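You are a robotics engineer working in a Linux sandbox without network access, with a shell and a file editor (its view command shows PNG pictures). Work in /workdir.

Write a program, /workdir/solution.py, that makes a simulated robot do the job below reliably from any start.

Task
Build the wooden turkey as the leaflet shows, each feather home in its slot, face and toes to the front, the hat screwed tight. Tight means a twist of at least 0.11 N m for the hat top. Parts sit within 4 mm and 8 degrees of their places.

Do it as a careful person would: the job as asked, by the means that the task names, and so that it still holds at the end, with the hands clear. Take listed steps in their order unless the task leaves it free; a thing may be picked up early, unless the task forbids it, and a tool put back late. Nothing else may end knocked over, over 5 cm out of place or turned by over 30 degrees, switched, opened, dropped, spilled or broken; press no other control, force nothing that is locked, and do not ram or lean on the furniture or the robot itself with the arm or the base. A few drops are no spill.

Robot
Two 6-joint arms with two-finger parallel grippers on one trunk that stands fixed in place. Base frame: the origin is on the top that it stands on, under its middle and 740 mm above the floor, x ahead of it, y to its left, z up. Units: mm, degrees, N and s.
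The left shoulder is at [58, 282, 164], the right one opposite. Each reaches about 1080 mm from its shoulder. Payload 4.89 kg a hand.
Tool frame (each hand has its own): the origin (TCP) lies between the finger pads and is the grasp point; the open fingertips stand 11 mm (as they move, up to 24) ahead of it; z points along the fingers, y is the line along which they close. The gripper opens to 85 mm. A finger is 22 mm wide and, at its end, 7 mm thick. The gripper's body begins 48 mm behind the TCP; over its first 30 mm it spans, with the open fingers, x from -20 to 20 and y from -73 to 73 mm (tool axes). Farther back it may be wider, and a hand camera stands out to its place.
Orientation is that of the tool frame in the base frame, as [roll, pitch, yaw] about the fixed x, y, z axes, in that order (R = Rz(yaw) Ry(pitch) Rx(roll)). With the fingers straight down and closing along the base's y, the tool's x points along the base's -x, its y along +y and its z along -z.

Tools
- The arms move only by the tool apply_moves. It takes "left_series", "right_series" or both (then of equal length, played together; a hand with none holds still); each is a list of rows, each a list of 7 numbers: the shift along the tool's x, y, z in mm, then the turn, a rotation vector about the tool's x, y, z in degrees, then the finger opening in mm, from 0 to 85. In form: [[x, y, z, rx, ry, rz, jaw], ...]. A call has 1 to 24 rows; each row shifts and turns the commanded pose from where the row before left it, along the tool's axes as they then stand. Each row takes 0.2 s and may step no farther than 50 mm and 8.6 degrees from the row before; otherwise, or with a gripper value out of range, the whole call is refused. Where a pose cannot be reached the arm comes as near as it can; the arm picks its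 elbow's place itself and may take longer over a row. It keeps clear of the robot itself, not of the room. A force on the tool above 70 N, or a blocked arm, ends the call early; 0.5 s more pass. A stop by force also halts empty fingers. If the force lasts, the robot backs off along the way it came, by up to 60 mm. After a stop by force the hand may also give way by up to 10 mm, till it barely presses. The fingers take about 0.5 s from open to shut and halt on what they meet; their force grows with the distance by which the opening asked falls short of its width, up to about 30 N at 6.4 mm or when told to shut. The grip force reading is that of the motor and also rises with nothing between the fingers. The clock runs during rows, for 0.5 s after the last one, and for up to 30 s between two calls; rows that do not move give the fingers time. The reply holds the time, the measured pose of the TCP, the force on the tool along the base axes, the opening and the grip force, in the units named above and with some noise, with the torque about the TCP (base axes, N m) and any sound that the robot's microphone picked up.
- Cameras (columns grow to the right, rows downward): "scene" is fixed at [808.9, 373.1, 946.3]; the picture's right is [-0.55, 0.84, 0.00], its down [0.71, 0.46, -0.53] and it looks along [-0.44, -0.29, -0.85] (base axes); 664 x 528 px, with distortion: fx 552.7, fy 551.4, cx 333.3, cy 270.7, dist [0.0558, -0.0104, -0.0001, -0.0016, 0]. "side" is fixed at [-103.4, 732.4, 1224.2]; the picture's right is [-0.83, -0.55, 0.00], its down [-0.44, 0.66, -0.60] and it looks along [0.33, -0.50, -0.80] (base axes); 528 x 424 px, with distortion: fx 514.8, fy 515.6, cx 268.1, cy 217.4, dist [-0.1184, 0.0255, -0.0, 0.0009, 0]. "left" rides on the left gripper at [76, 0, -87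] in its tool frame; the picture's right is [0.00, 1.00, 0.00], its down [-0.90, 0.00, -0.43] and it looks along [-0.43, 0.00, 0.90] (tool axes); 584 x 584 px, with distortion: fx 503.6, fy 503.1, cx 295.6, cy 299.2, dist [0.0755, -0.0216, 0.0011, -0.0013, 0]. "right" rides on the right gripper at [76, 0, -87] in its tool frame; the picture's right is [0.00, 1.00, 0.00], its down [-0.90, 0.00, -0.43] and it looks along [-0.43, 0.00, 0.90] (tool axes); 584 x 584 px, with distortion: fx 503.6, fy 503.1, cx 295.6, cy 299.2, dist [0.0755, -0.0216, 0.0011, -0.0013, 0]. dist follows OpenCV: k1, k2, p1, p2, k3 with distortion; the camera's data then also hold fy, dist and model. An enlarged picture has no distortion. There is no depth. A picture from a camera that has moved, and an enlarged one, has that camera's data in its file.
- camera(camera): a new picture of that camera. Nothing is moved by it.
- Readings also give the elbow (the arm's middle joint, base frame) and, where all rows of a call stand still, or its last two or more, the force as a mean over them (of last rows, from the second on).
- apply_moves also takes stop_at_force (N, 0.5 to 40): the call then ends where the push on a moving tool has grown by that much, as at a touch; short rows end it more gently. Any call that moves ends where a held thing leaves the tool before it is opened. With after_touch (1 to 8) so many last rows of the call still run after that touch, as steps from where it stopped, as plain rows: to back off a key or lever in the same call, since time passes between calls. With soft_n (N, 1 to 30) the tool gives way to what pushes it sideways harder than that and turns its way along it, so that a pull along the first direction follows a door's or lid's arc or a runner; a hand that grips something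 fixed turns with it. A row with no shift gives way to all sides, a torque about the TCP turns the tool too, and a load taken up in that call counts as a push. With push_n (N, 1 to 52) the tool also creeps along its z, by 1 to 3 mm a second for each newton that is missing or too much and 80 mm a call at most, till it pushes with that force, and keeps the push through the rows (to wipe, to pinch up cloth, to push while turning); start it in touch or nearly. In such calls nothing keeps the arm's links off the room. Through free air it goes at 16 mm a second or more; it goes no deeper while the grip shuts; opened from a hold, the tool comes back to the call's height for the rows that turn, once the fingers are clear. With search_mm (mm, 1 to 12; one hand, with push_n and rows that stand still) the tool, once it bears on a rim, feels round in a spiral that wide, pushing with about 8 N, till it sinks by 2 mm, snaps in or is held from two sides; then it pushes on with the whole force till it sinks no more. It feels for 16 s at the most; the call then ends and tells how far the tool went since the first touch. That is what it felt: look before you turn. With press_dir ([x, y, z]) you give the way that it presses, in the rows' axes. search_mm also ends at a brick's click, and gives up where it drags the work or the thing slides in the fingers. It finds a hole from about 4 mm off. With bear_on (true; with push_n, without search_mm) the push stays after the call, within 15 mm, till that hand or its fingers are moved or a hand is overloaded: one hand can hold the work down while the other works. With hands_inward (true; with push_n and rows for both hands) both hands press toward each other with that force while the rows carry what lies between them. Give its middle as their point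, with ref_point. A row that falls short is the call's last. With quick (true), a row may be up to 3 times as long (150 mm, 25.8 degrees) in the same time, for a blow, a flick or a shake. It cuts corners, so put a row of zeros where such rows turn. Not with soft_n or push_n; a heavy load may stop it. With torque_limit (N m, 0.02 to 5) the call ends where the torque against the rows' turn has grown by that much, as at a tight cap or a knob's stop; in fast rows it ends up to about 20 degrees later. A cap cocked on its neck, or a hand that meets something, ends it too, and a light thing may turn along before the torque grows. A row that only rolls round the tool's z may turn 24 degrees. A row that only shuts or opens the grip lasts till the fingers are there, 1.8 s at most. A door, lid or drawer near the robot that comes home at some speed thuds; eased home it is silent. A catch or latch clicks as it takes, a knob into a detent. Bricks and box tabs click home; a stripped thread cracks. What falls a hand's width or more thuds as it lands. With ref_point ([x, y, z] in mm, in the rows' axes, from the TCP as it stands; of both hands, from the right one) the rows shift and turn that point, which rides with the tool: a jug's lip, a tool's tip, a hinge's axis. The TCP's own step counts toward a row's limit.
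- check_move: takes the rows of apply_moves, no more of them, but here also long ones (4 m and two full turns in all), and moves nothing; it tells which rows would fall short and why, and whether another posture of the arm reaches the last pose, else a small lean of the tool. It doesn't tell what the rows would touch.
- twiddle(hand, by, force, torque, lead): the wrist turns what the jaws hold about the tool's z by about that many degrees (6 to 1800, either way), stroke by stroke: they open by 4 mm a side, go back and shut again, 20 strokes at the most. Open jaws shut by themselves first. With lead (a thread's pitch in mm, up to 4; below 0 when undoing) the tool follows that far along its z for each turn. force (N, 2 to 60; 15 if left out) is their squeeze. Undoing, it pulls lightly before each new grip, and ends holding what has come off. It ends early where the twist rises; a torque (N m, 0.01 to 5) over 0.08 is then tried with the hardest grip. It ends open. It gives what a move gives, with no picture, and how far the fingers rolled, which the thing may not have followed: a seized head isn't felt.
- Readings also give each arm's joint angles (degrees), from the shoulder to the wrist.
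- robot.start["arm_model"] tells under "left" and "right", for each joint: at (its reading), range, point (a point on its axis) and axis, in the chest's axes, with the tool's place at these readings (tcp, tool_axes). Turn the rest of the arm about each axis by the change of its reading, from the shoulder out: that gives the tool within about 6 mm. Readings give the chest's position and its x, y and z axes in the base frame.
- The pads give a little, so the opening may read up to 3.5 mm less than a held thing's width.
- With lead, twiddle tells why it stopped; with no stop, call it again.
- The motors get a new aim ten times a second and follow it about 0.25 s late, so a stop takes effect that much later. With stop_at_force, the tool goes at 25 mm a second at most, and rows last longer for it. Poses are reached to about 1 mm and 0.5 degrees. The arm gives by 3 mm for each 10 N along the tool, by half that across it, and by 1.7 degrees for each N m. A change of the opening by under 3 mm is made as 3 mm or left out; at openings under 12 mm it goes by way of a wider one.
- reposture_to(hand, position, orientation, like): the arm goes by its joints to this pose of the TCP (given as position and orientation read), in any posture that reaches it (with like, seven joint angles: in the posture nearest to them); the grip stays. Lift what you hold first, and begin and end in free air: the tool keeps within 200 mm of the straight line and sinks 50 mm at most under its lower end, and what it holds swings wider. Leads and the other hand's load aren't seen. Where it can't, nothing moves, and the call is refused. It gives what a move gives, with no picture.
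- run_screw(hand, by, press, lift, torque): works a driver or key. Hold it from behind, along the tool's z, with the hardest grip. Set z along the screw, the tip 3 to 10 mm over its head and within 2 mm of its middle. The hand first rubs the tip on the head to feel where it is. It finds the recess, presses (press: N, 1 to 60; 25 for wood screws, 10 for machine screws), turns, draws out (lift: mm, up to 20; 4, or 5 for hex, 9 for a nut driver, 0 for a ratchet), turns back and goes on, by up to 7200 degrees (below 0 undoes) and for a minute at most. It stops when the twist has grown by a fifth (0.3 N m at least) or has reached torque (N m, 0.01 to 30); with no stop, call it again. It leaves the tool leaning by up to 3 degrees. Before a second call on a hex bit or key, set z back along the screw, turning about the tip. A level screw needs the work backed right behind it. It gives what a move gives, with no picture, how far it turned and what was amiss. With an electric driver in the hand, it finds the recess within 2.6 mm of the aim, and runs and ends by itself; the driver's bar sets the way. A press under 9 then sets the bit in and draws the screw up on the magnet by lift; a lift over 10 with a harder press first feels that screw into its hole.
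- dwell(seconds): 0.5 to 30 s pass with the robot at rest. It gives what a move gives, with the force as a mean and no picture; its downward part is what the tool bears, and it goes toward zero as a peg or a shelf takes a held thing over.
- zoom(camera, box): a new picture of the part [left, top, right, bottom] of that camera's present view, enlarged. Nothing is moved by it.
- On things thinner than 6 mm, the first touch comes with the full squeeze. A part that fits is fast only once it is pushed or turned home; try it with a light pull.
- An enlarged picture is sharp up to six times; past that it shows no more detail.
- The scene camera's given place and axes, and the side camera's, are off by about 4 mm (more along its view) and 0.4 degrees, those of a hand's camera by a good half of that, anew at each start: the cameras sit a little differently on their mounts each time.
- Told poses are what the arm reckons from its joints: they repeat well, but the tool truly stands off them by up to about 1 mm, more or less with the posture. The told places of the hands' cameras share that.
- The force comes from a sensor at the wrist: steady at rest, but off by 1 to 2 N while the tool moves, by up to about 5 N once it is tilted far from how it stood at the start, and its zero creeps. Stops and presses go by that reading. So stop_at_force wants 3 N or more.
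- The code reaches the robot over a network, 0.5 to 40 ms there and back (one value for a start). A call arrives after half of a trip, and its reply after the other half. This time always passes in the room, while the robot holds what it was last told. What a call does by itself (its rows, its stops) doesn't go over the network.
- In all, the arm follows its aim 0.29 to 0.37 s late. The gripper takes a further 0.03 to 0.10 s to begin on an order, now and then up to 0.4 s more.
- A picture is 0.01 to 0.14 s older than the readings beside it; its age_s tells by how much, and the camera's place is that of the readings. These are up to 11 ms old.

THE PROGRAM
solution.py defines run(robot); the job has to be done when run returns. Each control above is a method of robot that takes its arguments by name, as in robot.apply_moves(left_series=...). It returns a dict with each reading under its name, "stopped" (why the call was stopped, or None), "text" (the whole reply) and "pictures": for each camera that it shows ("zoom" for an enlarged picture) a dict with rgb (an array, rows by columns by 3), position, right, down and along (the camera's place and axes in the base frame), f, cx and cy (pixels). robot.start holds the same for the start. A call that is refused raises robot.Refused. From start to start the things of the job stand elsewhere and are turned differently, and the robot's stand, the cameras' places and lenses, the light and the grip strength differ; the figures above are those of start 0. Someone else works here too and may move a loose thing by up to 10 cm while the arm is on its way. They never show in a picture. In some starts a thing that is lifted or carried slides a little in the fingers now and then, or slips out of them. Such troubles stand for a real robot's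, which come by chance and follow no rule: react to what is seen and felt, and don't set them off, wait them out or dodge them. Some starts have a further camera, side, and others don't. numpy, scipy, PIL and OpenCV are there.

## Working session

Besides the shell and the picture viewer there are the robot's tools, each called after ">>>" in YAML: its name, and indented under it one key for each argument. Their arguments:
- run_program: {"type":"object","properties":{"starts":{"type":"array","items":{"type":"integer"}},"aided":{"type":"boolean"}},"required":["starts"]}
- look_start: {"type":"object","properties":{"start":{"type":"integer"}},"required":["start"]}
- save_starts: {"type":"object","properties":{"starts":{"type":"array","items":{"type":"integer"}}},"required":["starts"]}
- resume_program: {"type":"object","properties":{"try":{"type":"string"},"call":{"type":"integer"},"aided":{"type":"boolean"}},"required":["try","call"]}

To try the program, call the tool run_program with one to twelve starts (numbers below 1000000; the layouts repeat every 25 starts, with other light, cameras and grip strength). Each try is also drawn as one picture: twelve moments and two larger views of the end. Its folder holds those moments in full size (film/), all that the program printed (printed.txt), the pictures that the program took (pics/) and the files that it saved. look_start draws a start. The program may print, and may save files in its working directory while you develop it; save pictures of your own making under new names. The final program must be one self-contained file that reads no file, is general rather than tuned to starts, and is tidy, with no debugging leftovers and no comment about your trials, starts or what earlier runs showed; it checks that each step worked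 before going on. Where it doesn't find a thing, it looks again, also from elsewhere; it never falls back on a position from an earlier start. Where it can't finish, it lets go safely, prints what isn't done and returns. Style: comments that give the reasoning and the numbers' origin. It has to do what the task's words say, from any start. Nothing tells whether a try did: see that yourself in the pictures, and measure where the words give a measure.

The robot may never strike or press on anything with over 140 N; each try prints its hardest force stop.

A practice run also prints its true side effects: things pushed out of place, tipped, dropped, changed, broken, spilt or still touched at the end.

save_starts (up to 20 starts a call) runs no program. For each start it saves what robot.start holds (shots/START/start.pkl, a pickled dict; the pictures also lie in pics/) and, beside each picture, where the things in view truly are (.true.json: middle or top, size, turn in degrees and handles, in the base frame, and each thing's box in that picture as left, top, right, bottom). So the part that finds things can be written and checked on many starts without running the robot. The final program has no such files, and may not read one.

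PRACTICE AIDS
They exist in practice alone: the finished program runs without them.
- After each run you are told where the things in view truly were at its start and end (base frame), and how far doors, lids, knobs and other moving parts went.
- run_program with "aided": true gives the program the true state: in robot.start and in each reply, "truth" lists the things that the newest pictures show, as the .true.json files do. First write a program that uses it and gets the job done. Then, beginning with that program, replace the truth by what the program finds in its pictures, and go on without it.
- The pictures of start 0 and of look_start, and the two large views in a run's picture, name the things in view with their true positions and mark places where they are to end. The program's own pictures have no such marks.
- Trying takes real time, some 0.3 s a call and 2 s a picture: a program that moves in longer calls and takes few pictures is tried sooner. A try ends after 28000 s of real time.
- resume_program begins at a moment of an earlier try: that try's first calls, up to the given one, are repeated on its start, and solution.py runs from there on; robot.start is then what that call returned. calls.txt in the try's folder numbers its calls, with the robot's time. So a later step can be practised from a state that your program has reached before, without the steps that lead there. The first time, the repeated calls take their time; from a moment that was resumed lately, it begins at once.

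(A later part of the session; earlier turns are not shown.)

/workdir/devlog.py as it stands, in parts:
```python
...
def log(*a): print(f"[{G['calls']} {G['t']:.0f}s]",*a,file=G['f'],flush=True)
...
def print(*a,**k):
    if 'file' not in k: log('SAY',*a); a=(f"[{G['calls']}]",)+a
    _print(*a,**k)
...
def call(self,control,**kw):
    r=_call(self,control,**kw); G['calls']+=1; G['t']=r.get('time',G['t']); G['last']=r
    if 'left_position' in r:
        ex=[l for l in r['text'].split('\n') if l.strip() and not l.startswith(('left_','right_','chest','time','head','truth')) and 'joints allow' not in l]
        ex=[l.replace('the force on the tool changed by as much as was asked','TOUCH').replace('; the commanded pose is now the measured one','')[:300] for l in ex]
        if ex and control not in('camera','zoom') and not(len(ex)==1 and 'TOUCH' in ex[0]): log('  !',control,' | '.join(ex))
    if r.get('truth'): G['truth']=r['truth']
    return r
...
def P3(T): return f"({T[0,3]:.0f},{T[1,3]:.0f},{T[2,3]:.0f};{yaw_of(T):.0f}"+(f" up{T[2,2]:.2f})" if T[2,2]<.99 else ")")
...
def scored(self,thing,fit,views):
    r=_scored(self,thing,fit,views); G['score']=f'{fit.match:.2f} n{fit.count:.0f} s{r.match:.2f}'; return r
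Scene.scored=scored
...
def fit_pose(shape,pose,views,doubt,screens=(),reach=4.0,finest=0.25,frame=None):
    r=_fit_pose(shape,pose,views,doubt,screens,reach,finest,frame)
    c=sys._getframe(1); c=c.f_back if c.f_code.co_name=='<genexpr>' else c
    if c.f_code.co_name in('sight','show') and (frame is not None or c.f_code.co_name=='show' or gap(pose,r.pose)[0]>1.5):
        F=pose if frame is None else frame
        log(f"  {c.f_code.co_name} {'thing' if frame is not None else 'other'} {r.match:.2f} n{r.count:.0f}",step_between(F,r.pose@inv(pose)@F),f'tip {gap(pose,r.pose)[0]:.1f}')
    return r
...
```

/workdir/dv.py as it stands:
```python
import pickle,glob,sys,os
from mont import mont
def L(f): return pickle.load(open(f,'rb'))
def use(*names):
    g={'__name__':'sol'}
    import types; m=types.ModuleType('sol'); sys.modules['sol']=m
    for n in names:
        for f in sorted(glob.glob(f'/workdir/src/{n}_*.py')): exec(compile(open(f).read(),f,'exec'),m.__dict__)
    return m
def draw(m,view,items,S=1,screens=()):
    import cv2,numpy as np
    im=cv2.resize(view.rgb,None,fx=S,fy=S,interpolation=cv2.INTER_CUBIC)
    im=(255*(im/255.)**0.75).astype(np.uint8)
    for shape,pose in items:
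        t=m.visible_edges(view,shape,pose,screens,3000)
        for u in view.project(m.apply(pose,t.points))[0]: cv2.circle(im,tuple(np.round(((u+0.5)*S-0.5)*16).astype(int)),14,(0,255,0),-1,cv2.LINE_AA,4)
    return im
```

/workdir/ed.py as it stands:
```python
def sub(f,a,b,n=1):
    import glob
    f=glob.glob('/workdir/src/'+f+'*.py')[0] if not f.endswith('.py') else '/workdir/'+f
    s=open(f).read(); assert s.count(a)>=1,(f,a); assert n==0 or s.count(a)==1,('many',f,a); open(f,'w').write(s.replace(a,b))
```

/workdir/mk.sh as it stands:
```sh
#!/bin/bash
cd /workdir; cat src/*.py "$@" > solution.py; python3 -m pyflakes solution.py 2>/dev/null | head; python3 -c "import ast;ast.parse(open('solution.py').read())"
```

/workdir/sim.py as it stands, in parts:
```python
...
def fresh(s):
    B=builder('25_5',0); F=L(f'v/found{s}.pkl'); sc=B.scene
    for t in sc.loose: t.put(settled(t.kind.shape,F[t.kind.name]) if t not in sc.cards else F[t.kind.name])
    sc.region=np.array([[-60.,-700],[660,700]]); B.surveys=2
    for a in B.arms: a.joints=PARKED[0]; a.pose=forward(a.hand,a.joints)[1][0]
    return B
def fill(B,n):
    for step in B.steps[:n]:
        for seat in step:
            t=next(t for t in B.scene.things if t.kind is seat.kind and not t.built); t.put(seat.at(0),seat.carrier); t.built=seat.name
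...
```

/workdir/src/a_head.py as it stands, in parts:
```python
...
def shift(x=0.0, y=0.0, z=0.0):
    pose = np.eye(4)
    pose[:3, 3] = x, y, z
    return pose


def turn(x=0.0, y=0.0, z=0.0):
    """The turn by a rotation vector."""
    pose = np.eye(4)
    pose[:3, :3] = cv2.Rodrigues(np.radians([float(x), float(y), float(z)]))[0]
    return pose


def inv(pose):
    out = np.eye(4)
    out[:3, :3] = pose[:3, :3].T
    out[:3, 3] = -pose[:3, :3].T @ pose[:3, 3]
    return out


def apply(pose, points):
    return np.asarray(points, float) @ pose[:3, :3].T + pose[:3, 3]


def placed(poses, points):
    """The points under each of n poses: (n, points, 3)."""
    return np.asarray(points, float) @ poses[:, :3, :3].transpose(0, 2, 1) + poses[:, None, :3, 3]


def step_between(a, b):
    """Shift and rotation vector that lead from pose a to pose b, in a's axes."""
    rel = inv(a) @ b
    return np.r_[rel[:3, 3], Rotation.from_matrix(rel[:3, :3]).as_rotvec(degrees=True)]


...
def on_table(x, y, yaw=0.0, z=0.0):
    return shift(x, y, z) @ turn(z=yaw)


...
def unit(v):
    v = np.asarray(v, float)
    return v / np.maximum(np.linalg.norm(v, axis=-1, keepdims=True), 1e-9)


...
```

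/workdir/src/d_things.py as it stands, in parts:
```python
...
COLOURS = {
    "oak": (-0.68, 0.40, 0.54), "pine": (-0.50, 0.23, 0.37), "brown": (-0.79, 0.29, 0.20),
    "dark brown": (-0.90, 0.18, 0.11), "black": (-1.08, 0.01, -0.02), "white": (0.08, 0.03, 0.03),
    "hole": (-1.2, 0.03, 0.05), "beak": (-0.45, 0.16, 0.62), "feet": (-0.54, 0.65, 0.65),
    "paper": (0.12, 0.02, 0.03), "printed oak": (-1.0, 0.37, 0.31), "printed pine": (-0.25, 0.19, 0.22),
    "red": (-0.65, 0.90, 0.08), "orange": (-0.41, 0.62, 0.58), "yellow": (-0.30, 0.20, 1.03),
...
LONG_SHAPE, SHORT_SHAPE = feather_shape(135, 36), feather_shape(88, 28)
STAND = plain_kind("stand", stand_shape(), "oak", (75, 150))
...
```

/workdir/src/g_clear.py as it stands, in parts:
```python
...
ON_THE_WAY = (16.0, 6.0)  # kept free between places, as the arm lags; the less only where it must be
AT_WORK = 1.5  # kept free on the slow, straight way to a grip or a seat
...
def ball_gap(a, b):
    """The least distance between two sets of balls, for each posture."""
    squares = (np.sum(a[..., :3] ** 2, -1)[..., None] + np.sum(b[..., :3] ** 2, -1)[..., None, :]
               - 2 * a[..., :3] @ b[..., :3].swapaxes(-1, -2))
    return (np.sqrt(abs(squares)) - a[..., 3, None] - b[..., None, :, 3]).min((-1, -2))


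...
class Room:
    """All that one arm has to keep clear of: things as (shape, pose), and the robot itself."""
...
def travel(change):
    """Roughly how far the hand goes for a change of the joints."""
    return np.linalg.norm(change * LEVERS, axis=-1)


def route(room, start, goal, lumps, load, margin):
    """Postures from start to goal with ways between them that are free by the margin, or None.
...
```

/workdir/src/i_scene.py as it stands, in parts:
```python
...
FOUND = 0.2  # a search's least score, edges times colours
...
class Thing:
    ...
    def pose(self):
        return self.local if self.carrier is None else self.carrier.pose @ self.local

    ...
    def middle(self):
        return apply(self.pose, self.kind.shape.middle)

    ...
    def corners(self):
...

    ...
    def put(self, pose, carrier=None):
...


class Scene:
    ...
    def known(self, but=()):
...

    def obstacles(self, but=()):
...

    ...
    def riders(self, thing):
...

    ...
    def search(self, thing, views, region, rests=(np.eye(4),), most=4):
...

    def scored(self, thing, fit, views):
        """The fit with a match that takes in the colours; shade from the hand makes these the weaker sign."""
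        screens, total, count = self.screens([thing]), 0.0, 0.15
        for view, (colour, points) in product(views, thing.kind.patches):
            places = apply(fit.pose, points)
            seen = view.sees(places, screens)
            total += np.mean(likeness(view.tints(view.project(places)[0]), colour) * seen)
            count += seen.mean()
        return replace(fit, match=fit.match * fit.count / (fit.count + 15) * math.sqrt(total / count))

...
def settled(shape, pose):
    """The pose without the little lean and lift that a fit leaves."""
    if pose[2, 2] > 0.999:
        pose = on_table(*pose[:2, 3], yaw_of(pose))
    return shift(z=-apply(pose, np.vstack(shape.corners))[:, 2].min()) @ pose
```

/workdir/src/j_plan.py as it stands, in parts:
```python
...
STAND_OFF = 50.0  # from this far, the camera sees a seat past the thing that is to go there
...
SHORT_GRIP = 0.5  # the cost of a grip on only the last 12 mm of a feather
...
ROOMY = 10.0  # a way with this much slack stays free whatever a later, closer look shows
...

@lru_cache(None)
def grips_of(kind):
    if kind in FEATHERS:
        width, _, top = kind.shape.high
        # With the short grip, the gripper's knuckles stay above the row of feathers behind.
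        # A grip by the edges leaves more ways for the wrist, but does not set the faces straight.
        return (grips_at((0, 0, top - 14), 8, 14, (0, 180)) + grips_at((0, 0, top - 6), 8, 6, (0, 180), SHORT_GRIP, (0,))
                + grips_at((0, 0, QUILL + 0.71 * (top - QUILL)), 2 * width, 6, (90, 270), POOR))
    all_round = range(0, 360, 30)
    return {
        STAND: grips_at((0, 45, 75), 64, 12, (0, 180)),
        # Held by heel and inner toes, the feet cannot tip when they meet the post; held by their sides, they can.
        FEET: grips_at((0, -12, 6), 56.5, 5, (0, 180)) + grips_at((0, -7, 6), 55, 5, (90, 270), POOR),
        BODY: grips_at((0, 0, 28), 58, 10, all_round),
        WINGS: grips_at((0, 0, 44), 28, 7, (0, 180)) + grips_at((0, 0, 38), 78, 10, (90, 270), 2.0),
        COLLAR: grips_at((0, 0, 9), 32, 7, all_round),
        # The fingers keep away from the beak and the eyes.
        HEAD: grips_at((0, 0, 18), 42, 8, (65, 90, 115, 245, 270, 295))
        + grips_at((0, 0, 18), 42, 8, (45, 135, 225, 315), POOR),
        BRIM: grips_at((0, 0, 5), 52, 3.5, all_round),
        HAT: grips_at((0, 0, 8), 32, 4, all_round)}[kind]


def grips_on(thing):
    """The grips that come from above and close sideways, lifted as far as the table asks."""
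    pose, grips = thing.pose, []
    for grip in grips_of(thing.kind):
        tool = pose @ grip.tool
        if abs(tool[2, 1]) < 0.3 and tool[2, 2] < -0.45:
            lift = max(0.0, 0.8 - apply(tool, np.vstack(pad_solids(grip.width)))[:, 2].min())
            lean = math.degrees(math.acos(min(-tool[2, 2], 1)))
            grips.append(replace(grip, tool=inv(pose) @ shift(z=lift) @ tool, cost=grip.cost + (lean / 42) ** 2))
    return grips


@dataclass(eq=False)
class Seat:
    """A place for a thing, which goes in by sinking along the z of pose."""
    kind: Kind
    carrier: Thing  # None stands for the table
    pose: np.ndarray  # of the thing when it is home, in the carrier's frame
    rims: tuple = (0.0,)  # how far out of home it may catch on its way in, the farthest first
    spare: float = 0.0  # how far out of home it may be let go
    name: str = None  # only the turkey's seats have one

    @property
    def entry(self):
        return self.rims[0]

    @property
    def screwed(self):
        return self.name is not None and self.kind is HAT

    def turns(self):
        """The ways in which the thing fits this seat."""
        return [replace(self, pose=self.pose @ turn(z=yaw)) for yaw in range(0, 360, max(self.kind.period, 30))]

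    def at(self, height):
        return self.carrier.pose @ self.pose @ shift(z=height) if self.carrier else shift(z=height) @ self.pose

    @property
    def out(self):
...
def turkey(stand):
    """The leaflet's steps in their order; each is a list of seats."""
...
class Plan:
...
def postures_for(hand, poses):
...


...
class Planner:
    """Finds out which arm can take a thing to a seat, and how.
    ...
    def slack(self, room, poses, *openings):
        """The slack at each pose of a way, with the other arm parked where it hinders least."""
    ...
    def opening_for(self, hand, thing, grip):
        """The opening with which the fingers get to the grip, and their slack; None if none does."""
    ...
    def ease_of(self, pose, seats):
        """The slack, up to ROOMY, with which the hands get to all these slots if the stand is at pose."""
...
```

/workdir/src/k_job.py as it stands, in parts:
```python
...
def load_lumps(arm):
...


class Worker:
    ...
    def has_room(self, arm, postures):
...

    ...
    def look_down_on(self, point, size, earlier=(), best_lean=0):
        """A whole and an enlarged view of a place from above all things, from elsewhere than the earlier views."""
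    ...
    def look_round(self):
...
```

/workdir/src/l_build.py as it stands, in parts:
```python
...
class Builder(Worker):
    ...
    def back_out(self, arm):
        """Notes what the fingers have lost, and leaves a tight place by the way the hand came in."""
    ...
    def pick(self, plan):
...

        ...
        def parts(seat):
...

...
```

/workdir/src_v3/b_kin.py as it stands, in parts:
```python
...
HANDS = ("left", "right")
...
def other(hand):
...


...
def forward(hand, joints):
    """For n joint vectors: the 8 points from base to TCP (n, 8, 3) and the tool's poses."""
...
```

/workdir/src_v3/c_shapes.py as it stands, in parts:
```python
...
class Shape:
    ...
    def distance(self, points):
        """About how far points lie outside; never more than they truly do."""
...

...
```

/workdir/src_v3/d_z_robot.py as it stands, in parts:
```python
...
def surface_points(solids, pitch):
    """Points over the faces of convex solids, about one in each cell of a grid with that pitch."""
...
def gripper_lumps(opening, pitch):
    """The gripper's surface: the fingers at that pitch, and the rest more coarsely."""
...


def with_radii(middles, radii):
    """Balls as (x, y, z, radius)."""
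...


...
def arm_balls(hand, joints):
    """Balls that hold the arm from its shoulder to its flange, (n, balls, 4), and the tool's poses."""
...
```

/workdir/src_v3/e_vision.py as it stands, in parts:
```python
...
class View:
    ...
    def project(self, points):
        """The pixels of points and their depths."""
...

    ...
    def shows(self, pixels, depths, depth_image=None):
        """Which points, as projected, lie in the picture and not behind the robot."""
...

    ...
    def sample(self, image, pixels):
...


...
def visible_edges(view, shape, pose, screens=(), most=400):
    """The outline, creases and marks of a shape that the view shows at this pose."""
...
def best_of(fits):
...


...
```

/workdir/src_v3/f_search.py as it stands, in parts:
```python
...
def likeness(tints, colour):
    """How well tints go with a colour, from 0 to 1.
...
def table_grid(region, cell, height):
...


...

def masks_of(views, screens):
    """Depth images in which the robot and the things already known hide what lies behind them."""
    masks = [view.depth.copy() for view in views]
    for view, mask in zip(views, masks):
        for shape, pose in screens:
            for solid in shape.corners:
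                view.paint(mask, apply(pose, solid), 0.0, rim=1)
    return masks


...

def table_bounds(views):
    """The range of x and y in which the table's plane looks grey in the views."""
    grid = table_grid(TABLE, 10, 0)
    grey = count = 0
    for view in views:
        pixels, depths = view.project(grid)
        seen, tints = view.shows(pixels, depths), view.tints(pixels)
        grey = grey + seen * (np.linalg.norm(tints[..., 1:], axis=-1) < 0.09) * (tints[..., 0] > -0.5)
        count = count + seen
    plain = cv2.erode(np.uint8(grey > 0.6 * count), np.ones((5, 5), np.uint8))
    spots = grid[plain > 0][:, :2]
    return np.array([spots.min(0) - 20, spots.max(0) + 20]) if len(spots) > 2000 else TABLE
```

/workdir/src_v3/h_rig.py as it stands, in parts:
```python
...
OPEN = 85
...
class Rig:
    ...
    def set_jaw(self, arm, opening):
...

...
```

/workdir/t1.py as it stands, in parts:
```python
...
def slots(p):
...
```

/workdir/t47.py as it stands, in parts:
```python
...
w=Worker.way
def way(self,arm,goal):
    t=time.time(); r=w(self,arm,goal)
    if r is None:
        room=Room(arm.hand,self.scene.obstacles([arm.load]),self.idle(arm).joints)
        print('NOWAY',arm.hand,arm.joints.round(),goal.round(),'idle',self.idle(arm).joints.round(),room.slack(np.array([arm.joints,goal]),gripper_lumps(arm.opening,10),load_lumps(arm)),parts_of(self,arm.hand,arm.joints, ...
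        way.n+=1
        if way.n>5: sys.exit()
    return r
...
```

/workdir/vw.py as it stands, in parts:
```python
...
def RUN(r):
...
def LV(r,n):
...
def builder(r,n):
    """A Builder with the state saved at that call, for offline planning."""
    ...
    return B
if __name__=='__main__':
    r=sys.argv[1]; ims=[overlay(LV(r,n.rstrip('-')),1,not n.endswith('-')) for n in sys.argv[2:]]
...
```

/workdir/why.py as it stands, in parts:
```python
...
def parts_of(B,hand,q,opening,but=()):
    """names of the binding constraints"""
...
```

```bash
cd /workdir && python3 - <<'EOF'
from ed import sub
sub('g_','''def route(room, start, goal, lumps, load, margin):''','''def route(room, start, goal, lumps, load, margin, spreads):''')
sub('g_','''    It is the shortest way over a growing set of way points; only the legs of the way that is
    shortest so far are checked."""''','''    It is the shortest way over a set of way points, which grows by random ones for each of the spreads
    (degrees); only the legs of the way that is shortest so far are checked."""''')
sub('g_','for spread in (8, 15, 25, 35):','for spread in spreads:')
sub('k_','''    def way(self, arm, goal):''','''    def way(self, arm, goal, thorough=True):''')
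sub('k_','''        ways = (route(room, arm.joints, goal, lumps, load_lumps(arm), margin) for margin in ON_THE_WAY)
''','''        margins, spreads = (ON_THE_WAY, (8, 15, 25, 35)) if thorough else (ON_THE_WAY[:1], (15,))
        ways = (route(room, arm.joints, goal, lumps, load_lumps(arm), margin, spreads) for margin in margins)
''')
sub('k_','''        for index in np.lexsort((travel(spots - arm.joints) + 15 * np.maximum(spots[:, 0], 0), -gaps)):
            way = self.way(arm, spots[index]) if free[index] else None
''','''        order = np.lexsort((travel(spots - arm.joints) + 15 * np.maximum(spots[:, 0], 0), -gaps))
        spots = spots[order[free[order]]]
        for spot, thorough in chain(product(spots, [False]), product(spots[:1], [True])):
            way = self.way(arm, spot, thorough)
''')
EOF
export OMP_NUM_THREADS=1 OPENBLAS_NUM_THREADS=1; sed -i 's/way.n>5/way.n>500/; s/def way(self,arm,goal)/def way(self,arm,goal,th=True)/; s/r=w(self,arm,goal)/r=w(self,arm,goal,th)/; s/if r is None:/if r is None and th:/' t47.py;  timeout 200 python3 t47.py 4 2>&1 | cut -c1-330 | head -12
```

```text
NOWAY right [ 75. -25.  75.  90.  90.   0.] [-41. -16. 135. 120.  90. -55.] idle [ -0. -25.  75.  90.  90.   0.] [30. 30.] {} {} 5.6s travel body
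NOWAY right [ 75. -25.  75.  90.  90.   0.] [-41. -16. 135. 120.  90. -55.] idle [ -0. -25.  75.  90.  90.   0.] [30. 30.] {} {} 5.6s travel body
NOWAY right [ -0. -25.  75.  90.  90.   0.] [-41. -16. 135. 120.  90. -55.] idle [ -0. -25.  75.  90.  90.   0.] [ 7.85 30.  ] {} {} 2.8s travel body
NOWAY right [ -0. -25.  75.  90.  90.   0.] [-41. -16. 135. 120.  90. -85.] idle [ -0. -25.  75.  90.  90.   0.] [ 7.85 30.  ] {} {} 2.8s travel body
NOWAY right [ -0. -25.  75.  90.  90.   0.] [-41. -16. 135. 120.  90. -85.] idle [ -0. -25.  75.  90.  90.   0.] [ 7.85 30.  ] {} {} 2.7s travel body
NOWAY right [ -0. -25.  75.  90.  90.   0.] [-41. -16. 135. 120.  90. -85.] idle [ -0. -25.  75.  90.  90.   0.] [ 7.85 30.  ] {} {} 2.7s travel body
NOWAY right [ -0. -25.  75.  90.  90.   0.] [-41. -16. 135. 120.  90.  95.] idle [ -0. -25.  75.  90.  90.   0.] [ 7.85 30.  ] {} {} 2.7s travel body
NOWAY right [ -0. -25.  75.  90.  90.   0.] [-41. -16. 135. 120.  90.  95.] idle [ -0. -25.  75.  90.  90.   0.] [ 7.85 30.  ] {} {} 2.7s travel body
NOWAY right [ -0. -25.  75.  90.  90.   0.] [-41. -16. 135. 120.  90.  95.] idle [ -0. -25.  75.  90.  90.   0.] [ 7.85 30.  ] {} {} 2.9s travel body
4 (228,-117;-168) FAIL body 43s rows 1099 !the right arm finds no free way.x3
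```

```bash
cd /workdir && cat > t48.py <<'EOF'
from sim2 import *
B=fresh(4); fill(B,3)
for t in B.scene.loose: print(t.kind.name,t.pose[:3,3].round(),end='; ')
a=np.array([0,-25,75,90,90,0.]); g=np.array([-41,-16,135,120,90,-55.])
room=Room('right',B.scene.obstacles([]),a)
Q=np.linspace(a,g,9); print(); print(room.slack(Q,gripper_lumps(78,10)))
for q in Q: print(forward('right',q)[1][0][:3,3],parts_of(B,'right',q,78))
EOF
python3 t48.py
```

```text
stand [ 228. -117.    0.]; long rack [299. 133.   0.]; short rack [ 283. -334.    0.]; colour card [547. 187.  -1.]; leaflet [ 503. -441.   -1.]; feet [219. -75.  20.]; body [ 392. -534.    0.]; wings [251. 344.   0.]; head [ 298. -548.    0.]; brim [ 90. 196.   0.]; hat [ 159. -295.    0.]; collar [413. 185.   0.]; 
[ 7.85  1.72 -1.83 -1.69  1.86  6.48 14.14 23.58 30.  ]
[ 412.84 -286.    680.05] {}
[ 454.13 -320.81  616.33] {'arm:long red feather': 2}
[ 482.82 -360.29  548.86] {'arm:long red feather': -2}
[ 498.17 -401.51  478.95] {'arm:long orange feather': 1, 'arm:long red feather': -2}
[ 500.12 -441.49  408.  ] {'arm:long orange feather': 2, 'arm:long red feather': 2}
[ 489.35 -477.32  337.44] {}
[ 467.18 -506.33  268.69] {}
[ 435.56 -526.24  203.18] {}
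[ 396.9  -535.31  142.27] {}
```

```bash
cd /workdir && python3 - <<'EOF'
from ed import sub
sub('j_','''    def ease_of(self, pose, seats):
        """The slack, up to ROOMY, with which the hands get to all these slots if the stand is at pose."""
        ease, gone = ROOMY, [self.scene.stand, *self.scene.riders(self.scene.racks[0])]
        for seat in seats:
            seat = replace(seat, carrier=Thing(STAND, pose))
            ways = [[seat.at(height) @ grip.tool for height in np.linspace(0, seat.entry + STAND_OFF + ROOMY, 4)]
                    for grip in grips_of(seat.kind) if grip.cost == SHORT_GRIP]
            ease = min(ease, max(self.slack(self.room(hand, *gone), way, 14).min() for hand in HANDS for way in ways))
            if ease < AT_WORK:
                break
        return ease

    def slide_for(self, seats):
        """A plan that slides the stand the least way that gives the hands room at these slots.

        It is None if they have room as it is, or if no slide helps."""
        stand, scene = self.scene.stand, self.scene
        best, least = None, max(self.ease_of(stand.pose, seats) + 3, AT_WORK)
''','''    def ease_of(self, pose):
        """The slack, up to ROOMY, that the arms have with the stand at this pose.

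        The shoulders have to swing past the long feathers, and the short ones leave no choice of grip."""
        back_row, front_row = turkey(Thing(STAND, pose))[:2]
        fan = np.vstack([apply(seat.at(0), LONG_SHAPE.corners[0]) for seat in back_row])
        ease = min(ball_gap(with_radii(fan, 5), SHOULDER_SWEEP), ROOMY)
        gone = [self.scene.stand, *self.scene.riders(self.scene.racks[0])]
        for seat in front_row:
            if ease < AT_WORK:
                break
            ways = [[seat.at(height) @ grip.tool for height in np.linspace(0, seat.entry + STAND_OFF + ROOMY, 4)]
                    for grip in grips_of(seat.kind) if grip.cost == SHORT_GRIP]
            ease = min(ease, max(self.slack(self.room(hand, *gone), way, 14).min() for hand in HANDS for way in ways))
        return ease

    def slide_for_room(self):
        """A plan that slides the stand the least way that gives the arms room; None if it had best stay."""
        stand, scene = self.scene.stand, self.scene
        best, least = None, max(self.ease_of(stand.pose) + 3, AT_WORK)
''')
sub('j_','self.ease_of(way[-1], seats)','self.ease_of(way[-1])')
sub('l_','''            # The short feathers leave no choice of grip, so the stand has to be placed for them.
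            slide, self.slides = planner.slide_for(self.steps[1]), self.slides + 1''','''            slide, self.slides = planner.slide_for_room(), self.slides + 1''')
sub('g_','''

def robot_balls(''','''SHOULDER_SWEEP = np.vstack([arm_balls(hand, [[heading, 0, 90, 90, 90, 0] for heading in range(-100, 101, 5)])[0][:, 4]
                            for hand in HANDS])


def robot_balls(''')
EOF
export OMP_NUM_THREADS=1 OPENBLAS_NUM_THREADS=1; timeout 100 python3 sim2.py 4 5; timeout 470 python3 sim2.py 13 53; pkill -f sim2.py
```

```text
4 (228,-117;-168) OK 27s rows 1620 slide(15,0)
13 (459,109;-96) OK 11s rows 1419 slide(34,0)
15 (401,98;-102) OK 8s rows 1318 
14 (448,-29;-81) OK 20s rows 1430 slide(34,48)
17 (452,-85;87) OK 8s rows 1324 
16 (358,-9;176) OK 10s rows 1438 slide(0,12)
18 (301,71;-11) OK 9s rows 1293 
19 (308,129;-101) OK 8s rows 1367 
21 (431,40;79) OK 9s rows 1336 
20 (260,-1;1) OK 11s rows 1626 slide(0,-12) relay:hat
22 (290,-74;4) OK 10s rows 1467 slide(15,0)
23 (401,50;-100) OK 9s rows 1336 
24 (277,-17;-180) OK 9s rows 1493 slide(0,12) relay:short blue
26 (332,-64;-84) OK 9s rows 1440 relay:short purple relay:short blue
25 (220,-130;-93) OK 18s rows 1585 slide(0,24) relay:feet relay:hat
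27 (402,-42;-5) OK 9s rows 1435 slide(15,0) relay:hat
28 (455,118;-12) OK 10s rows 1444 slide(62,-12)
30 (245,-10;-88) OK 8s rows 1155 
31 (472,-111;89) OK 9s rows 1539 slide(15,0) relay:short cream
29 (182,12;-96) OK 24s rows 1370 
32 (219,30;85) OK 8s rows 1358 
33 (316,29;-6) OK 12s rows 1230 
34 (166,114;-86) OK 11s rows 1404 slide(47,-12)
36 (226,-18;87) OK 9s rows 1457 
35 (280,-2;12) OK 11s rows 1466 slide(0,12)
37 (404,55;-85) OK 10s rows 1294 
38 (330,-60;-87) OK 17s rows 1364 
39 (336,21;175) OK 10s rows 1355 slide(21,0)
40 (413,64;79) OK 10s rows 1314 
41 (489,85;-171) OK 12s rows 1321 slide(60,36)
42 (428,-7;95) OK 9s rows 1290 
43 (387,-118;99) OK 11s rows 1474 relay:short purple relay:short blue
44 (207,-58;-168) OK 12s rows 1435 
45 (360,18;98) OK 9s rows 1280 
46 (473,-108;93) OK 12s rows 1365 relay:hat
48 (297,37;-175) OK 11s rows 1497 slide(0,12)
47 (417,81;80) OK 27s rows 1298 
49 (288,36;-87) OK 10s rows 1359 
50 (433,103;12) OK 10s rows 1348 slide(15,12)
52 (374,31;77) OK 13s rows 1385 relay:hat
51 (485,-44;-97) OK 29s rows 1451 slide(15,0) poor:long red slot 7 show relay:hat
```

```bash
cd /workdir && for x in "022_start2 596" "022_start6 332" "022_start4 258"; do set -- $x; grep -E "^ *($(($2-1))|$2)\b" runs/$1/calls.txt | cut -c1-260; python3 - <<EOF
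from vw import *
import glob
n=min(int(f[-8:-4]) for f in glob.glob('runs/$1/state*.pkl') if int(f[-8:-4])>=$2)
s=L(f'runs/$1/state{n:04d}.pkl'); a=s['arms']['right']; print(n,a.get('pose',a.get('aim'))[:3,3])
EOF
done; python3 vw.py 22_2 599 600; cp v/a.png v/b.png;  python3 vw.py 22_4 260- 261-; python3 -c "
from PIL import Image
a,b=Image.open('v/a.png'),Image.open('v/b.png'); c=Image.new('RGB',(a.width+b.width,max(a.height,b.height))); c.paste(a,(0,0)); c.paste(b,(a.width,0)); c.resize((1600,int(c.height*1600/c.width))).save('v/a.png')"
```

```text
595 813.4 s apply_moves
596 815.5 s apply_moves
596 [ 458.6 -463.2  128.1]
331 413.8 s apply_moves
332 415.8 s apply_moves
332 [148.6  35.9 120.4]
257 392.9 s apply_moves
258 395.8 s apply_moves
258 [ 436.3 -111.3  470.9]
```

View /workdir/v/a.png

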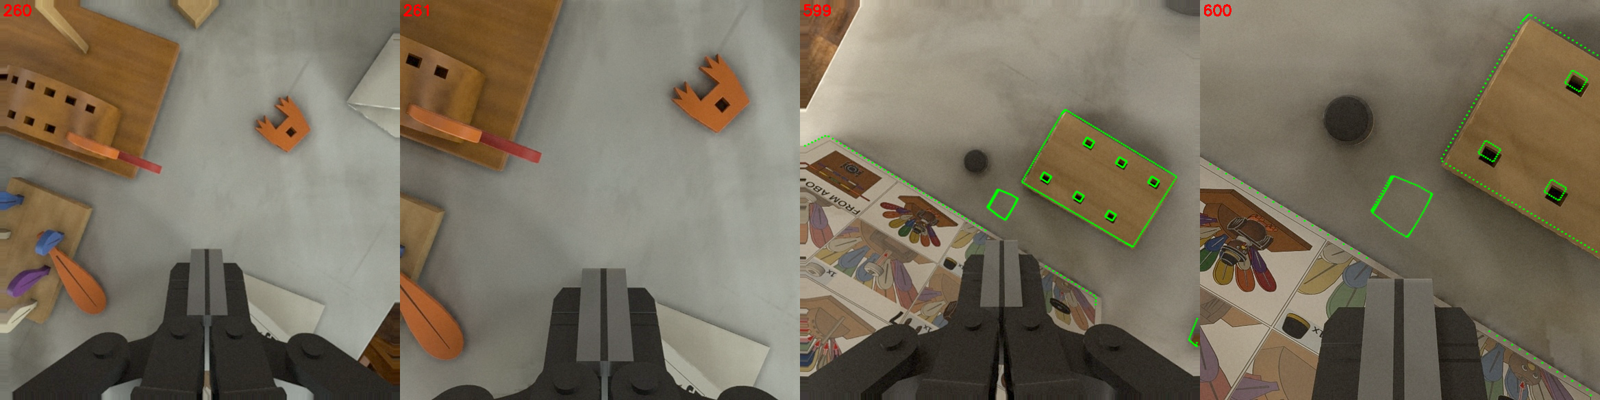

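```bash
cd /workdir && python3 - <<'EOF'
from ed import sub
sub('f_','''def masks_of(views, screens):
    """Depth images in which the robot and the things already known hide what lies behind them."""
    masks = [view.depth.copy() for view in views]
    for view, mask in zip(views, masks):
        for shape, pose in screens:
''','''def masks_of(views, screens, props=()):
    """Depth images in which the robot and the screens hide what they cover, and props what lies behind them."""
    masks = [view.depth.copy() for view in views]
    for view, mask in zip(views, masks):
        solids = [apply(pose, solid) for shape, pose in props for solid in shape.corners]
        for depth, index in sorted((-view.project(solid)[1].max(), index) for index, solid in enumerate(solids)):
            view.paint(mask, solids[index], -depth, rim=1)
        np.minimum(mask, view.depth, out=mask)
        for shape, pose in screens:
''')
sub('f_','''def table_bounds(views):''','''@lru_cache(None)
def skin_of(shape, count=120):
    """Points spread evenly over a shape's surface, and the outward normals there."""
    points = surface_points(shape.corners, shape.radius / 12)
    planes = np.vstack(shape.planes)
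    points = points[shape.distance(points) > -0.2]
    heights = abs(points @ planes[:, :3].T + planes[:, 3])
    chosen = np.random.default_rng(0).permutation(len(points))[:count]
    return points[chosen], planes[heights.argmin(1)[chosen], :3]


def tumbled_poses(kind, views, masks, region, obstacles, dice):
    """Poses, in any way of lying, whose outline best covers the kind's colour in all the views.

    A swarm of poses starts where all views show that colour; the best of them breed the next swarm."""
    shape, colour = kind.shape, kind.paint
    maps = []
    for view in views:
        tints = view.tints(np.stack(np.meshgrid(*map(np.arange, view.size)), -1))
        own = likeness(tints, colour)
        maps.append(np.float32(np.clip(4 * own / (own + likeness(tints, "table") + 0.4) - 1.6, -1, 1)))

    def votes(places):
        for view, image, mask in zip(views, maps, masks):
            pixels, depths = view.project(places)
            yield view, view.sample(image, pixels) * view.shows(pixels, depths, mask)

    def gain(poses):
        points, normals = skin_of(shape)
        places, facing = placed(poses, points), normals @ poses[:, :3, :3].swapaxes(1, 2)
        covered = sum(np.mean(vote * np.maximum(np.sum(facing * unit(view.pose[:3, 3] - places), -1), 0), 1)
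                      for view, vote in votes(places)) / len(views)
        depth = np.min([places[:, ::4, 2]] + [other.distance(apply(inv(pose), places[:, ::4])) for other, pose in near], 0)
        return covered + 0.01 * np.minimum(depth.min(1) + 2, 0)

    spots = np.vstack([table_grid(region, 4, height) for height in range(4, 80, 8)])
    odds = np.maximum(sum(vote for _, vote in votes(spots)), 0).ravel() ** 6 + 1e-9
    spots = spots.reshape(-1, 3)
    for _ in range(3):
        first = spots[np.argmax(cv2.blur(odds.reshape(-1, len(np.arange(*region[:, 1], 4))), (5, 5)))]
        inside = np.linalg.norm((spots - first)[:, :2], axis=1) < shape.radius
        near = [(other, pose) for other, pose in obstacles if other.distance(apply(inv(pose), first)) < 2 * shape.radius]
        swarm = np.tile(np.eye(4), (1500, 1, 1))
        swarm[:, :3, :3] = Rotation.random(len(swarm), random_state=dice).as_matrix()
        swarm[:, :3, 3] = dice.choice(spots[inside], len(swarm), p=odds[inside] / odds[inside].sum())
        centred = shift(*-shape.middle)
        for spread in np.geomspace(1, 0.08, 12):
            parents = swarm[np.argsort(-gain(swarm @ centred))[:30]]
            swarm = np.repeat(parents, 15, 0)
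            swarm[:, :3, :3] = Rotation.from_rotvec(dice.normal(0, 0.3 * spread, (len(swarm), 3))).as_matrix() @ swarm[:, :3, :3]
            swarm[:, :3, 3] += dice.normal(0, 7 * spread, (len(swarm), 3))
            swarm[::15] = parents
        yield parents[0] @ centred
        odds[inside] = 1e-9


def table_bounds(views):''')
sub('d_t','''    "hole": (-1.2''','''    "table": (0, 0, 0), "hole": (-1.2''')
sub('d_t','''    @property
    def colour(self):
        return self.patches[0][0]
''','''    @property
    def colour(self):
        return self.patches[0][0]

    @property
    def paint(self):
        """The colour of most of its surface."""
        return max(self.patches, key=lambda patch: len(patch[1]))[0]
''')
sub('i_','''    def scored(self, thing, fit, views):''','''    def search_fallen(self, thing, views, region):
        """The likeliest pose of a thing that may lie in any way, on the table or on other things."""
        shape, screens, region = thing.kind.shape, self.screens([thing]), np.clip(region, *self.region)
        alike = [(other.kind.bulk if other in self.cards else other.kind.shape, other.pose) for other in self.known([thing])
                 if other in self.cards or likeness(np.float32(COLOURS[other.kind.paint]), thing.kind.paint) > 0.2]
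        fits = []
        for pose in tumbled_poses(thing.kind, views[::2], masks_of(views[::2], alike, screens), region, screens, self.dice):
            fit = fit_pose(shape, pose, views, [4, 4, 4, 10, 10, 10], screens, frame=pose @ shift(*shape.middle))
            fits.append(self.scored(thing, fit, views))
        return best_of(fits)

    def scored(self, thing, fit, views):''')
sub('i_','''    """The pose without the little lean and lift that a fit leaves."""
''','''    """The pose without the little lean and lift that a fit leaves; a thing that lies on another keeps it."""
    if apply(pose, np.vstack(shape.corners))[:, 2].min() > 6:
        return pose
''')
EOF
cat > x6.py <<'EOF'

# dev: drop everything and look
def run(robot):
    B=Builder(robot); B.look_round(); sc=B.scene; r=np.random.default_rng(int(abs(sc.stand.pose[0,3])))
    order=list(sc.parts.values())+[sc.feathers[i] for i in r.permutation(13)]
    for t in order:
      try:
        if t.missing: continue
        P=Planner(sc,B.arms); plan=None
        for g in sorted(grips_on(t),key=lambda g:g.cost):
            for a in sorted(B.arms,key=lambda a:-t.middle[1]*(1 if a.hand=='left' else -1)):
                o=P.opening_for(a.hand,t,g)
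                if o: plan=Plan(a,t,g,Seat(t.kind,None,np.eye(4)),0,o[0]); break
            if plan: break
        if not plan: continue
        B.pick(plan); a=plan.arm
        for k in range(20):
            d=turn(z=r.uniform(0,360))[:3,0]*r.uniform(10,28); up=r.uniform(0,30)
            poses=[shift(*(d*k+[0,0,up*min(k,1)]))@a.pose for k in range(1,5)]; q=postures_for(a.hand,poses)
            if q is not None and B.has_room(a,q).all(): break
        rows=[[*map(float,step_between(p0,p1)),0. if k<2 else 85.] for k,(p0,p1) in enumerate(zip([a.pose]+poses,poses))]
        B.rig.call('apply_moves',**{a.hand+'_series':rows}); a.load=None; B.rig.set_jaw(a,OPEN)
        mid=apply(poses[2]@t.local,t.kind.shape.middle)*[1,1,0]+[0,0,10]; t.local=None; t.carrier=None; t.missing=True
        views=[]
        for lean in (0,35,35): views+=B.look_down_on(mid,150,views[::2],lean)
        t0=_time.process_time(); reg=mid[:2]+[[-220],[220]]
        fit=sc.search_fallen(t,views,reg); t1=_time.process_time()
        log('DROP',t.kind.name,[v.n for v in views],mid[:2].round().tolist(),f'{fit.match:.2f}',P3(fit.pose),f'{t1-t0:.1f}s')
        if fit.match>FOUND: t.put(settled(t.kind.shape,fit.pose))
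      except Setback as s: print('setback',s); [B.back_out(a) for a in B.arms]
EOF
./mk.sh devlog.py x6.py; python3 - <<'EOF'
from vw import *
import time
B=builder('22_4',258); views=[LV('22_4',n) for n in (260,261)]; t=next(t for t in B.scene.things if t.missing); print(t.kind.name)
t0=time.time(); f=B.scene.search_fallen(t,views,t.middle[:2]+[[-220],[220]]); print(f.match,f.pose,time.time()-t0)
EOF
```

```text
Traceback (most recent call last):
  File "<stdin>", line 3, in <module>
StopIteration
```

```bash
cd /workdir && python3 - <<'EOF'
from vw import *
import time
B=builder('22_4',258); views=[LV('22_4',n) for n in (260,261)]; t=B.arms[1].load; t.put(on_table(400,-150)); print(t.kind.name)
t0=time.time(); f=B.scene.search_fallen(t,views,t.middle[:2]+[[-220],[220]]); print(f.match,f.pose,time.time()-t0)
EOF
```

```text
long orange feather
0.5862167451281639 [[   0.31    0.61    0.73  301.41]
 [   0.82    0.22   -0.53 -296.37]
 [  -0.48    0.76   -0.43   70.12]
 [   0.      0.      0.      1.  ]] 1.030106782913208
```

>>> run_program:
  starts: [0,2,8]

```text
start 0: the program ran to its end; ended at 554 s after 343 calls; force stops 0; side effects: none; picture: runs/027_start0/film.png
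truly, at the start (base frame, mm): turkey stand middle [245.0, 82.0, 81.0], turned -91.0 degrees; red feather middle [308.0, 331.0, 75.0], turned -107.0 degrees; orange feather middle [356.0, 492.0, 75.0], turned -107.0 degrees; yellow feather middle [393.0, 393.0, 75.0], turned -107.0 degrees; green feather middle [324.0, 385.0, 75.0], turned -107.0 degrees; yellow feather middle [377.0, 340.0, 75.0], turned -107.0 degrees; orange feather middle [340.0, 439.0, 75.0], turned -107.0 degrees; red feather middle [410.0, 447.0, 75.0], turned -107.0 degrees; purple feather middle [377.0, -163.0, 51.0], turned -62.0 degrees; cream feather middle [309.0, -172.0, 51.0], turned -62.0 degrees; blue feather middle [354.0, -121.0, 51.0], turned -62.0 degrees; blue feather middle [286.0, -130.0, 51.0], turned -62.0 degrees; cream feather middle [399.0, -206.0, 51.0], turned -62.0 degrees; purple feather middle [331.0, -214.0, 51.0], turned -62.0 degrees; orange feet middle [152.0, 276.0, 5.0], turned -6.0 degrees; turkey body middle [36.0, -280.0, 28.0], turned -138.0 degrees
truly, at the end (base frame, mm): turkey stand middle [245.0, 82.0, 81.0], turned -91.0 degrees; red feather middle [302.0, 298.0, 75.0], turned -107.0 degrees; orange feather middle [350.0, 455.0, 75.0], turned -107.0 degrees; yellow feather middle [240.0, 456.0, 4.0], turned -116.0 degrees; green feather middle [260.0, 485.0, 9.0], turned -164.0 degrees; yellow feather middle [278.0, 217.0, 17.0], turned -50.0 degrees; orange feather middle [372.0, 338.0, 30.0], turned 141.0 degrees; red feather middle [404.0, 414.0, 75.0], turned -107.0 degrees; purple feather middle [437.0, -101.0, 4.0], turned 151.0 degrees; cream feather middle [301.0, -303.0, 4.0], turned -18.0 degrees; blue feather middle [425.0, -56.0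, 4.0], turned -61.0 degrees; blue feather middle [192.0, -148.0, 4.0], turned 144.0 degrees; cream feather middle [321.0, -187.0, 30.0], turned -129.0 degrees; purple feather middle [329.0, -216.0, 51.0], turned -62.0 degrees; orange feet middle [161.0, 304.0, 5.0], turned -6.0 degrees; turkey body middle [115.0, 216.0, 29.0], turned -102.0 degrees
[294] setback the long rack has been moved
[297] setback the long orange feather is not where it was
[319] setback the long rack has been moved
[323] setback the short purple feather is not in that hole

start 2: the program ran to its end; ended at 610 s after 374 calls; force stops 0; side effects: none; picture: runs/027_start2/film.png
truly, at the start (base frame, mm): turkey stand middle [368.0, -88.0, 81.0], turned 12.0 degrees; red feather middle [310.0, 103.0, 75.0], turned -73.0 degrees; orange feather middle [262.0, 264.0, 75.0], turned -73.0 degrees; yellow feather middle [348.0, 202.0, 75.0], turned -73.0 degrees; green feather middle [294.0, 157.0, 75.0], turned -73.0 degrees; yellow feather middle [364.0, 149.0, 75.0], turned -73.0 degrees; orange feather middle [278.0, 211.0, 75.0], turned -73.0 degrees; red feather middle [332.0, 256.0, 75.0], turned -73.0 degrees; purple feather middle [402.0, -397.0, 51.0], turned -90.0 degrees; cream feather middle [338.0, -373.0, 51.0], turned -90.0 degrees; blue feather middle [402.0, -349.0, 51.0], turned -90.0 degrees; blue feather middle [338.0, -325.0, 51.0], turned -90.0 degrees; cream feather middle [402.0, -445.0, 51.0], turned -90.0 degrees; purple feather middle [338.0, -421.0, 51.0], turned -90.0 degrees; orange feet middle [161.0, -72.0, 5.0], turned 155.0 degrees; turkey body middle [250.0, -430.0, 28.0], turned -121.0 degrees
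truly, at the end (base frame, mm): turkey stand middle [368.0, -88.0, 81.0], turned 12.0 degrees; red feather middle [193.0, 107.0, 8.0], turned 87.0 degrees; orange feather middle [185.0, 210.0, 4.0], turned 134.0 degrees; yellow feather middle [415.0, 90.0, 4.0], turned 109.0 degrees; green feather middle [189.0, 77.0, 4.0], turned -86.0 degrees; yellow feather middle [435.0, 207.0, 4.0], turned -44.0 degrees; orange feather middle [407.0, 298.0, 13.0], turned -40.0 degrees; red feather middle [310.0, 197.0, 40.0], turned -98.0 degrees; purple feather middle [465.0, -337.0, 15.0], turned -88.0 degrees; cream feather middle [338.0, -373.0, 51.0], turned -90.0 degrees; blue feather middle [367.0, -413.0, 30.0], turned -58.0 degrees; blue feather middle [390.0, -196.0, 18.0], turned 16.0 degrees; cream feather middle [455.0, -451.0, 4.0], turned 17.0 degrees; purple feather middle [352.0, -370.0, 70.0], turned -91.0 degrees; orange feet middle [134.0, -153.0, 5.0], turned 155.0 degrees; turkey body middle [132.0, -281.0, 29.0], turned -58.0 degrees
[88] setback the head has been moved
[373] setback the short cream feather is not in that hole

start 8: the program ran to its end; ended at 557 s after 385 calls; force stops 0; side effects: none; picture: runs/027_start8/film.png
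truly, at the start (base frame, mm): turkey stand middle [231.0, -34.0, 81.0], turned -171.0 degrees; red feather middle [333.0, 168.0, 75.0], turned -115.0 degrees; orange feather middle [404.0, 320.0, 75.0], turned -115.0 degrees; yellow feather middle [426.0, 217.0, 75.0], turned -115.0 degrees; green feather middle [357.0, 219.0, 75.0], turned -115.0 degrees; yellow feather middle [403.0, 166.0, 75.0], turned -115.0 degrees; orange feather middle [380.0, 270.0, 75.0], turned -115.0 degrees; red feather middle [450.0, 268.0, 75.0], turned -115.0 degrees; purple feather middle [342.0, -306.0, 51.0], turned -62.0 degrees; cream feather middle [274.0, -315.0, 51.0], turned -62.0 degrees; blue feather middle [319.0, -263.0, 51.0], turned -62.0 degrees; blue feather middle [251.0, -272.0, 51.0], turned -62.0 degrees; cream feather middle [365.0, -348.0, 51.0], turned -62.0 degrees; purple feather middle [297.0, -357.0, 51.0], turned -62.0 degrees; orange feet middle [156.0, -214.0, 5.0], turned 171.0 degrees; turkey body middle [429.0, -102.0, 28.0], turned 170.0 degrees
truly, at the end (base frame, mm): turkey stand middle [216.0, 31.0, 81.0], turned -170.0 degrees; red feather middle [351.0, 62.0, 15.0], turned 163.0 degrees; orange feather middle [485.0, 348.0, 20.0], turned 159.0 degrees; yellow feather middle [488.0, 163.0, 18.0], turned 100.0 degrees; green feather middle [324.0, 105.0, 36.0], turned -118.0 degrees; yellow feather middle [300.0, 293.0, 4.0], turned -36.0 degrees; orange feather middle [481.0, 201.0, 20.0], turned 22.0 degrees; red feather middle [465.0, 389.0, 11.0], turned -171.0 degrees; purple feather middle [339.0, -279.0, 70.0], turned -63.0 degrees; cream feather middle [156.0, -285.0, 4.0], turned 84.0 degrees; blue feather middle [319.0, -263.0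, 51.0], turned -62.0 degrees; blue feather middle [278.0, -148.0, 4.0], turned -9.0 degrees; cream feather middle [406.0, -284.0, 11.0], turned -75.0 degrees; purple feather middle [218.0, -365.0, 4.0], turned -86.0 degrees; orange feet middle [101.0, -191.0, 5.0], turned 173.0 degrees; turkey body middle [421.0, -164.0, 28.0], turned 174.0 degrees
[347] setback the short purple feather is not where it was
```

```bash
cd /workdir && grep -h DROP runs/027_start{0,2,8}/log.txt | sed -E 's/^\[[0-9]+ [0-9]+s\] DROP //; s/ feather//; s/\[([0-9]+), [0-9, ]*\] \[[^]]*\]/\1/; s/ [0-9.]+s$//' | paste - - - | column -t -s $'\t' | cut -c1-190
```

```text
bash: column: command not found
```

```bash
cd /workdir && cat > dr.py <<'EOF'
"""dr.py RUN [redo]: tiles of the drops"""
from vw import *
import re,time
def drops(r):
    for l in open(RUN(r)+'/log.txt'):
        k=re.search(r'DROP (.*) (\[[\d, ]*\]) (\[.*\]) (\S+) (\(.*\))',l)
        if k: yield k[1],eval(k[2]),np.array(eval(k[3])),float(k[4]),k[5]
def case(r,name,ns):
    views=[LV(r,n) for n in ns]; s=views[-1].d['state']; pickle.dump(s,open(f'{RUN(r)}/state9999.pkl','wb')); B=builder(r,9999); os.remove(f'{RUN(r)}/state9999.pkl')
    t=next(t for t in B.scene.things if t.local is None and t.kind.name==name); return B,t,views
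def tile(t,pose,views,txt,n=150):
    out=[]
    for v in views[1:4:2]:
        c,d=v.project(apply(pose,t.kind.shape.middle)); h=max(t.kind.shape.radius*1.25,45)*v.f/d; S=n/(2*h)
        M=np.array([[S,0,n/2-S*c[0]],[0,S,n/2-S*c[1]]]); im=cv2.warpAffine(v.rgb,M,(n,n),flags=cv2.INTER_AREA); im=(255*(im/255.)**0.7).astype(np.uint8)
        tr=visible_edges(v,t.kind.shape,pose,(),60)
        for u in v.project(apply(pose,tr.points))[0]: cv2.circle(im,tuple(np.round((u*S+M[:,2])*16).astype(int)),12,(0,255,0),-1,cv2.LINE_AA,4)
        out.append(im)
    im=np.ascontiguousarray(np.hstack(out)); cv2.putText(im,txt,(2,12),0,0.45,(255,0,0),1); return im
def one(a):
    r,(name,ns,mid,sc,ps)=a; B,t,views=case(r,name,ns); fit=B.scene.search_fallen(t,views,mid+[[-220],[220]])
    lo=apply(fit.pose,np.vstack(t.kind.shape.corners))[:,2].min()
    return tile(t,fit.pose,views,f"{r[-1]}:{ns[0]} {name.replace(' feather','')} {fit.match:.2f} z{lo:.0f}"),fit.match,name,fit.pose
if __name__=='__main__':
    from multiprocessing import Pool
    sel=sys.argv[2].split(',') if len(sys.argv)>2 else ['']
    jobs=[(r,d) for r in sys.argv[1].split(',') for d in drops(r) if any(k in d[0] or k==str(d[1][0]) for k in sel)]
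    with Pool(2) as p: res=p.map(one,jobs)
    ims=[x[0] for x in res]; ims+=[ims[0]*0]*(-len(ims)%5)
    cv2.imwrite('v/a.png',np.vstack([np.hstack(ims[i:i+5]) for i in range(0,len(ims),5)])[...,::-1])
    print(np.sort([x[1] for x in res]).round(2))
EOF
export OMP_NUM_THREADS=1 OPENBLAS_NUM_THREADS=1; time python3 dr.py 27_0,27_2,27_8
```

```text
multiprocessing.pool.RemoteTraceback: 
"""
Traceback (most recent call last):
  File "/workdir/dr.py", line 21, in one
    r,(name,ns,mid,sc,ps)=a; B,t,views=case(r,name,ns); fit=B.scene.search_fallen(t,views,mid+[[-220],[220]])
                                       ~~~~^^^^^^^^^^^
  File "/workdir/dr.py", line 9, in case
    views=[LV(r,n) for n in ns]; s=views[-1].d['state']; pickle.dump(s,open(f'{RUN(r)}/state9999.pkl','wb')); B=builder(r,9999); os.remove(f'{RUN(r)}/state9999.pkl')
                                                                                                                                 ~~~~~~~~~^^^^^^^^^^^^^^^^^^^^^^^^^^^
FileNotFoundError: [Errno 2] No such file or directory: '/workdir/runs/027_start0/state9999.pkl'
"""

The above exception was the direct cause of the following exception:

Traceback (most recent call last):
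  File "/workdir/dr.py", line 28, in <module>
    with Pool(2) as p: res=p.map(one,jobs)
                           ~~~~~^^^^^^^^^^
FileNotFoundError: [Errno 2] No such file or directory: '/workdir/runs/027_start0/state9999.pkl'

real	0m34.745s
user	1m3.580s
sys	0m1.807s
```

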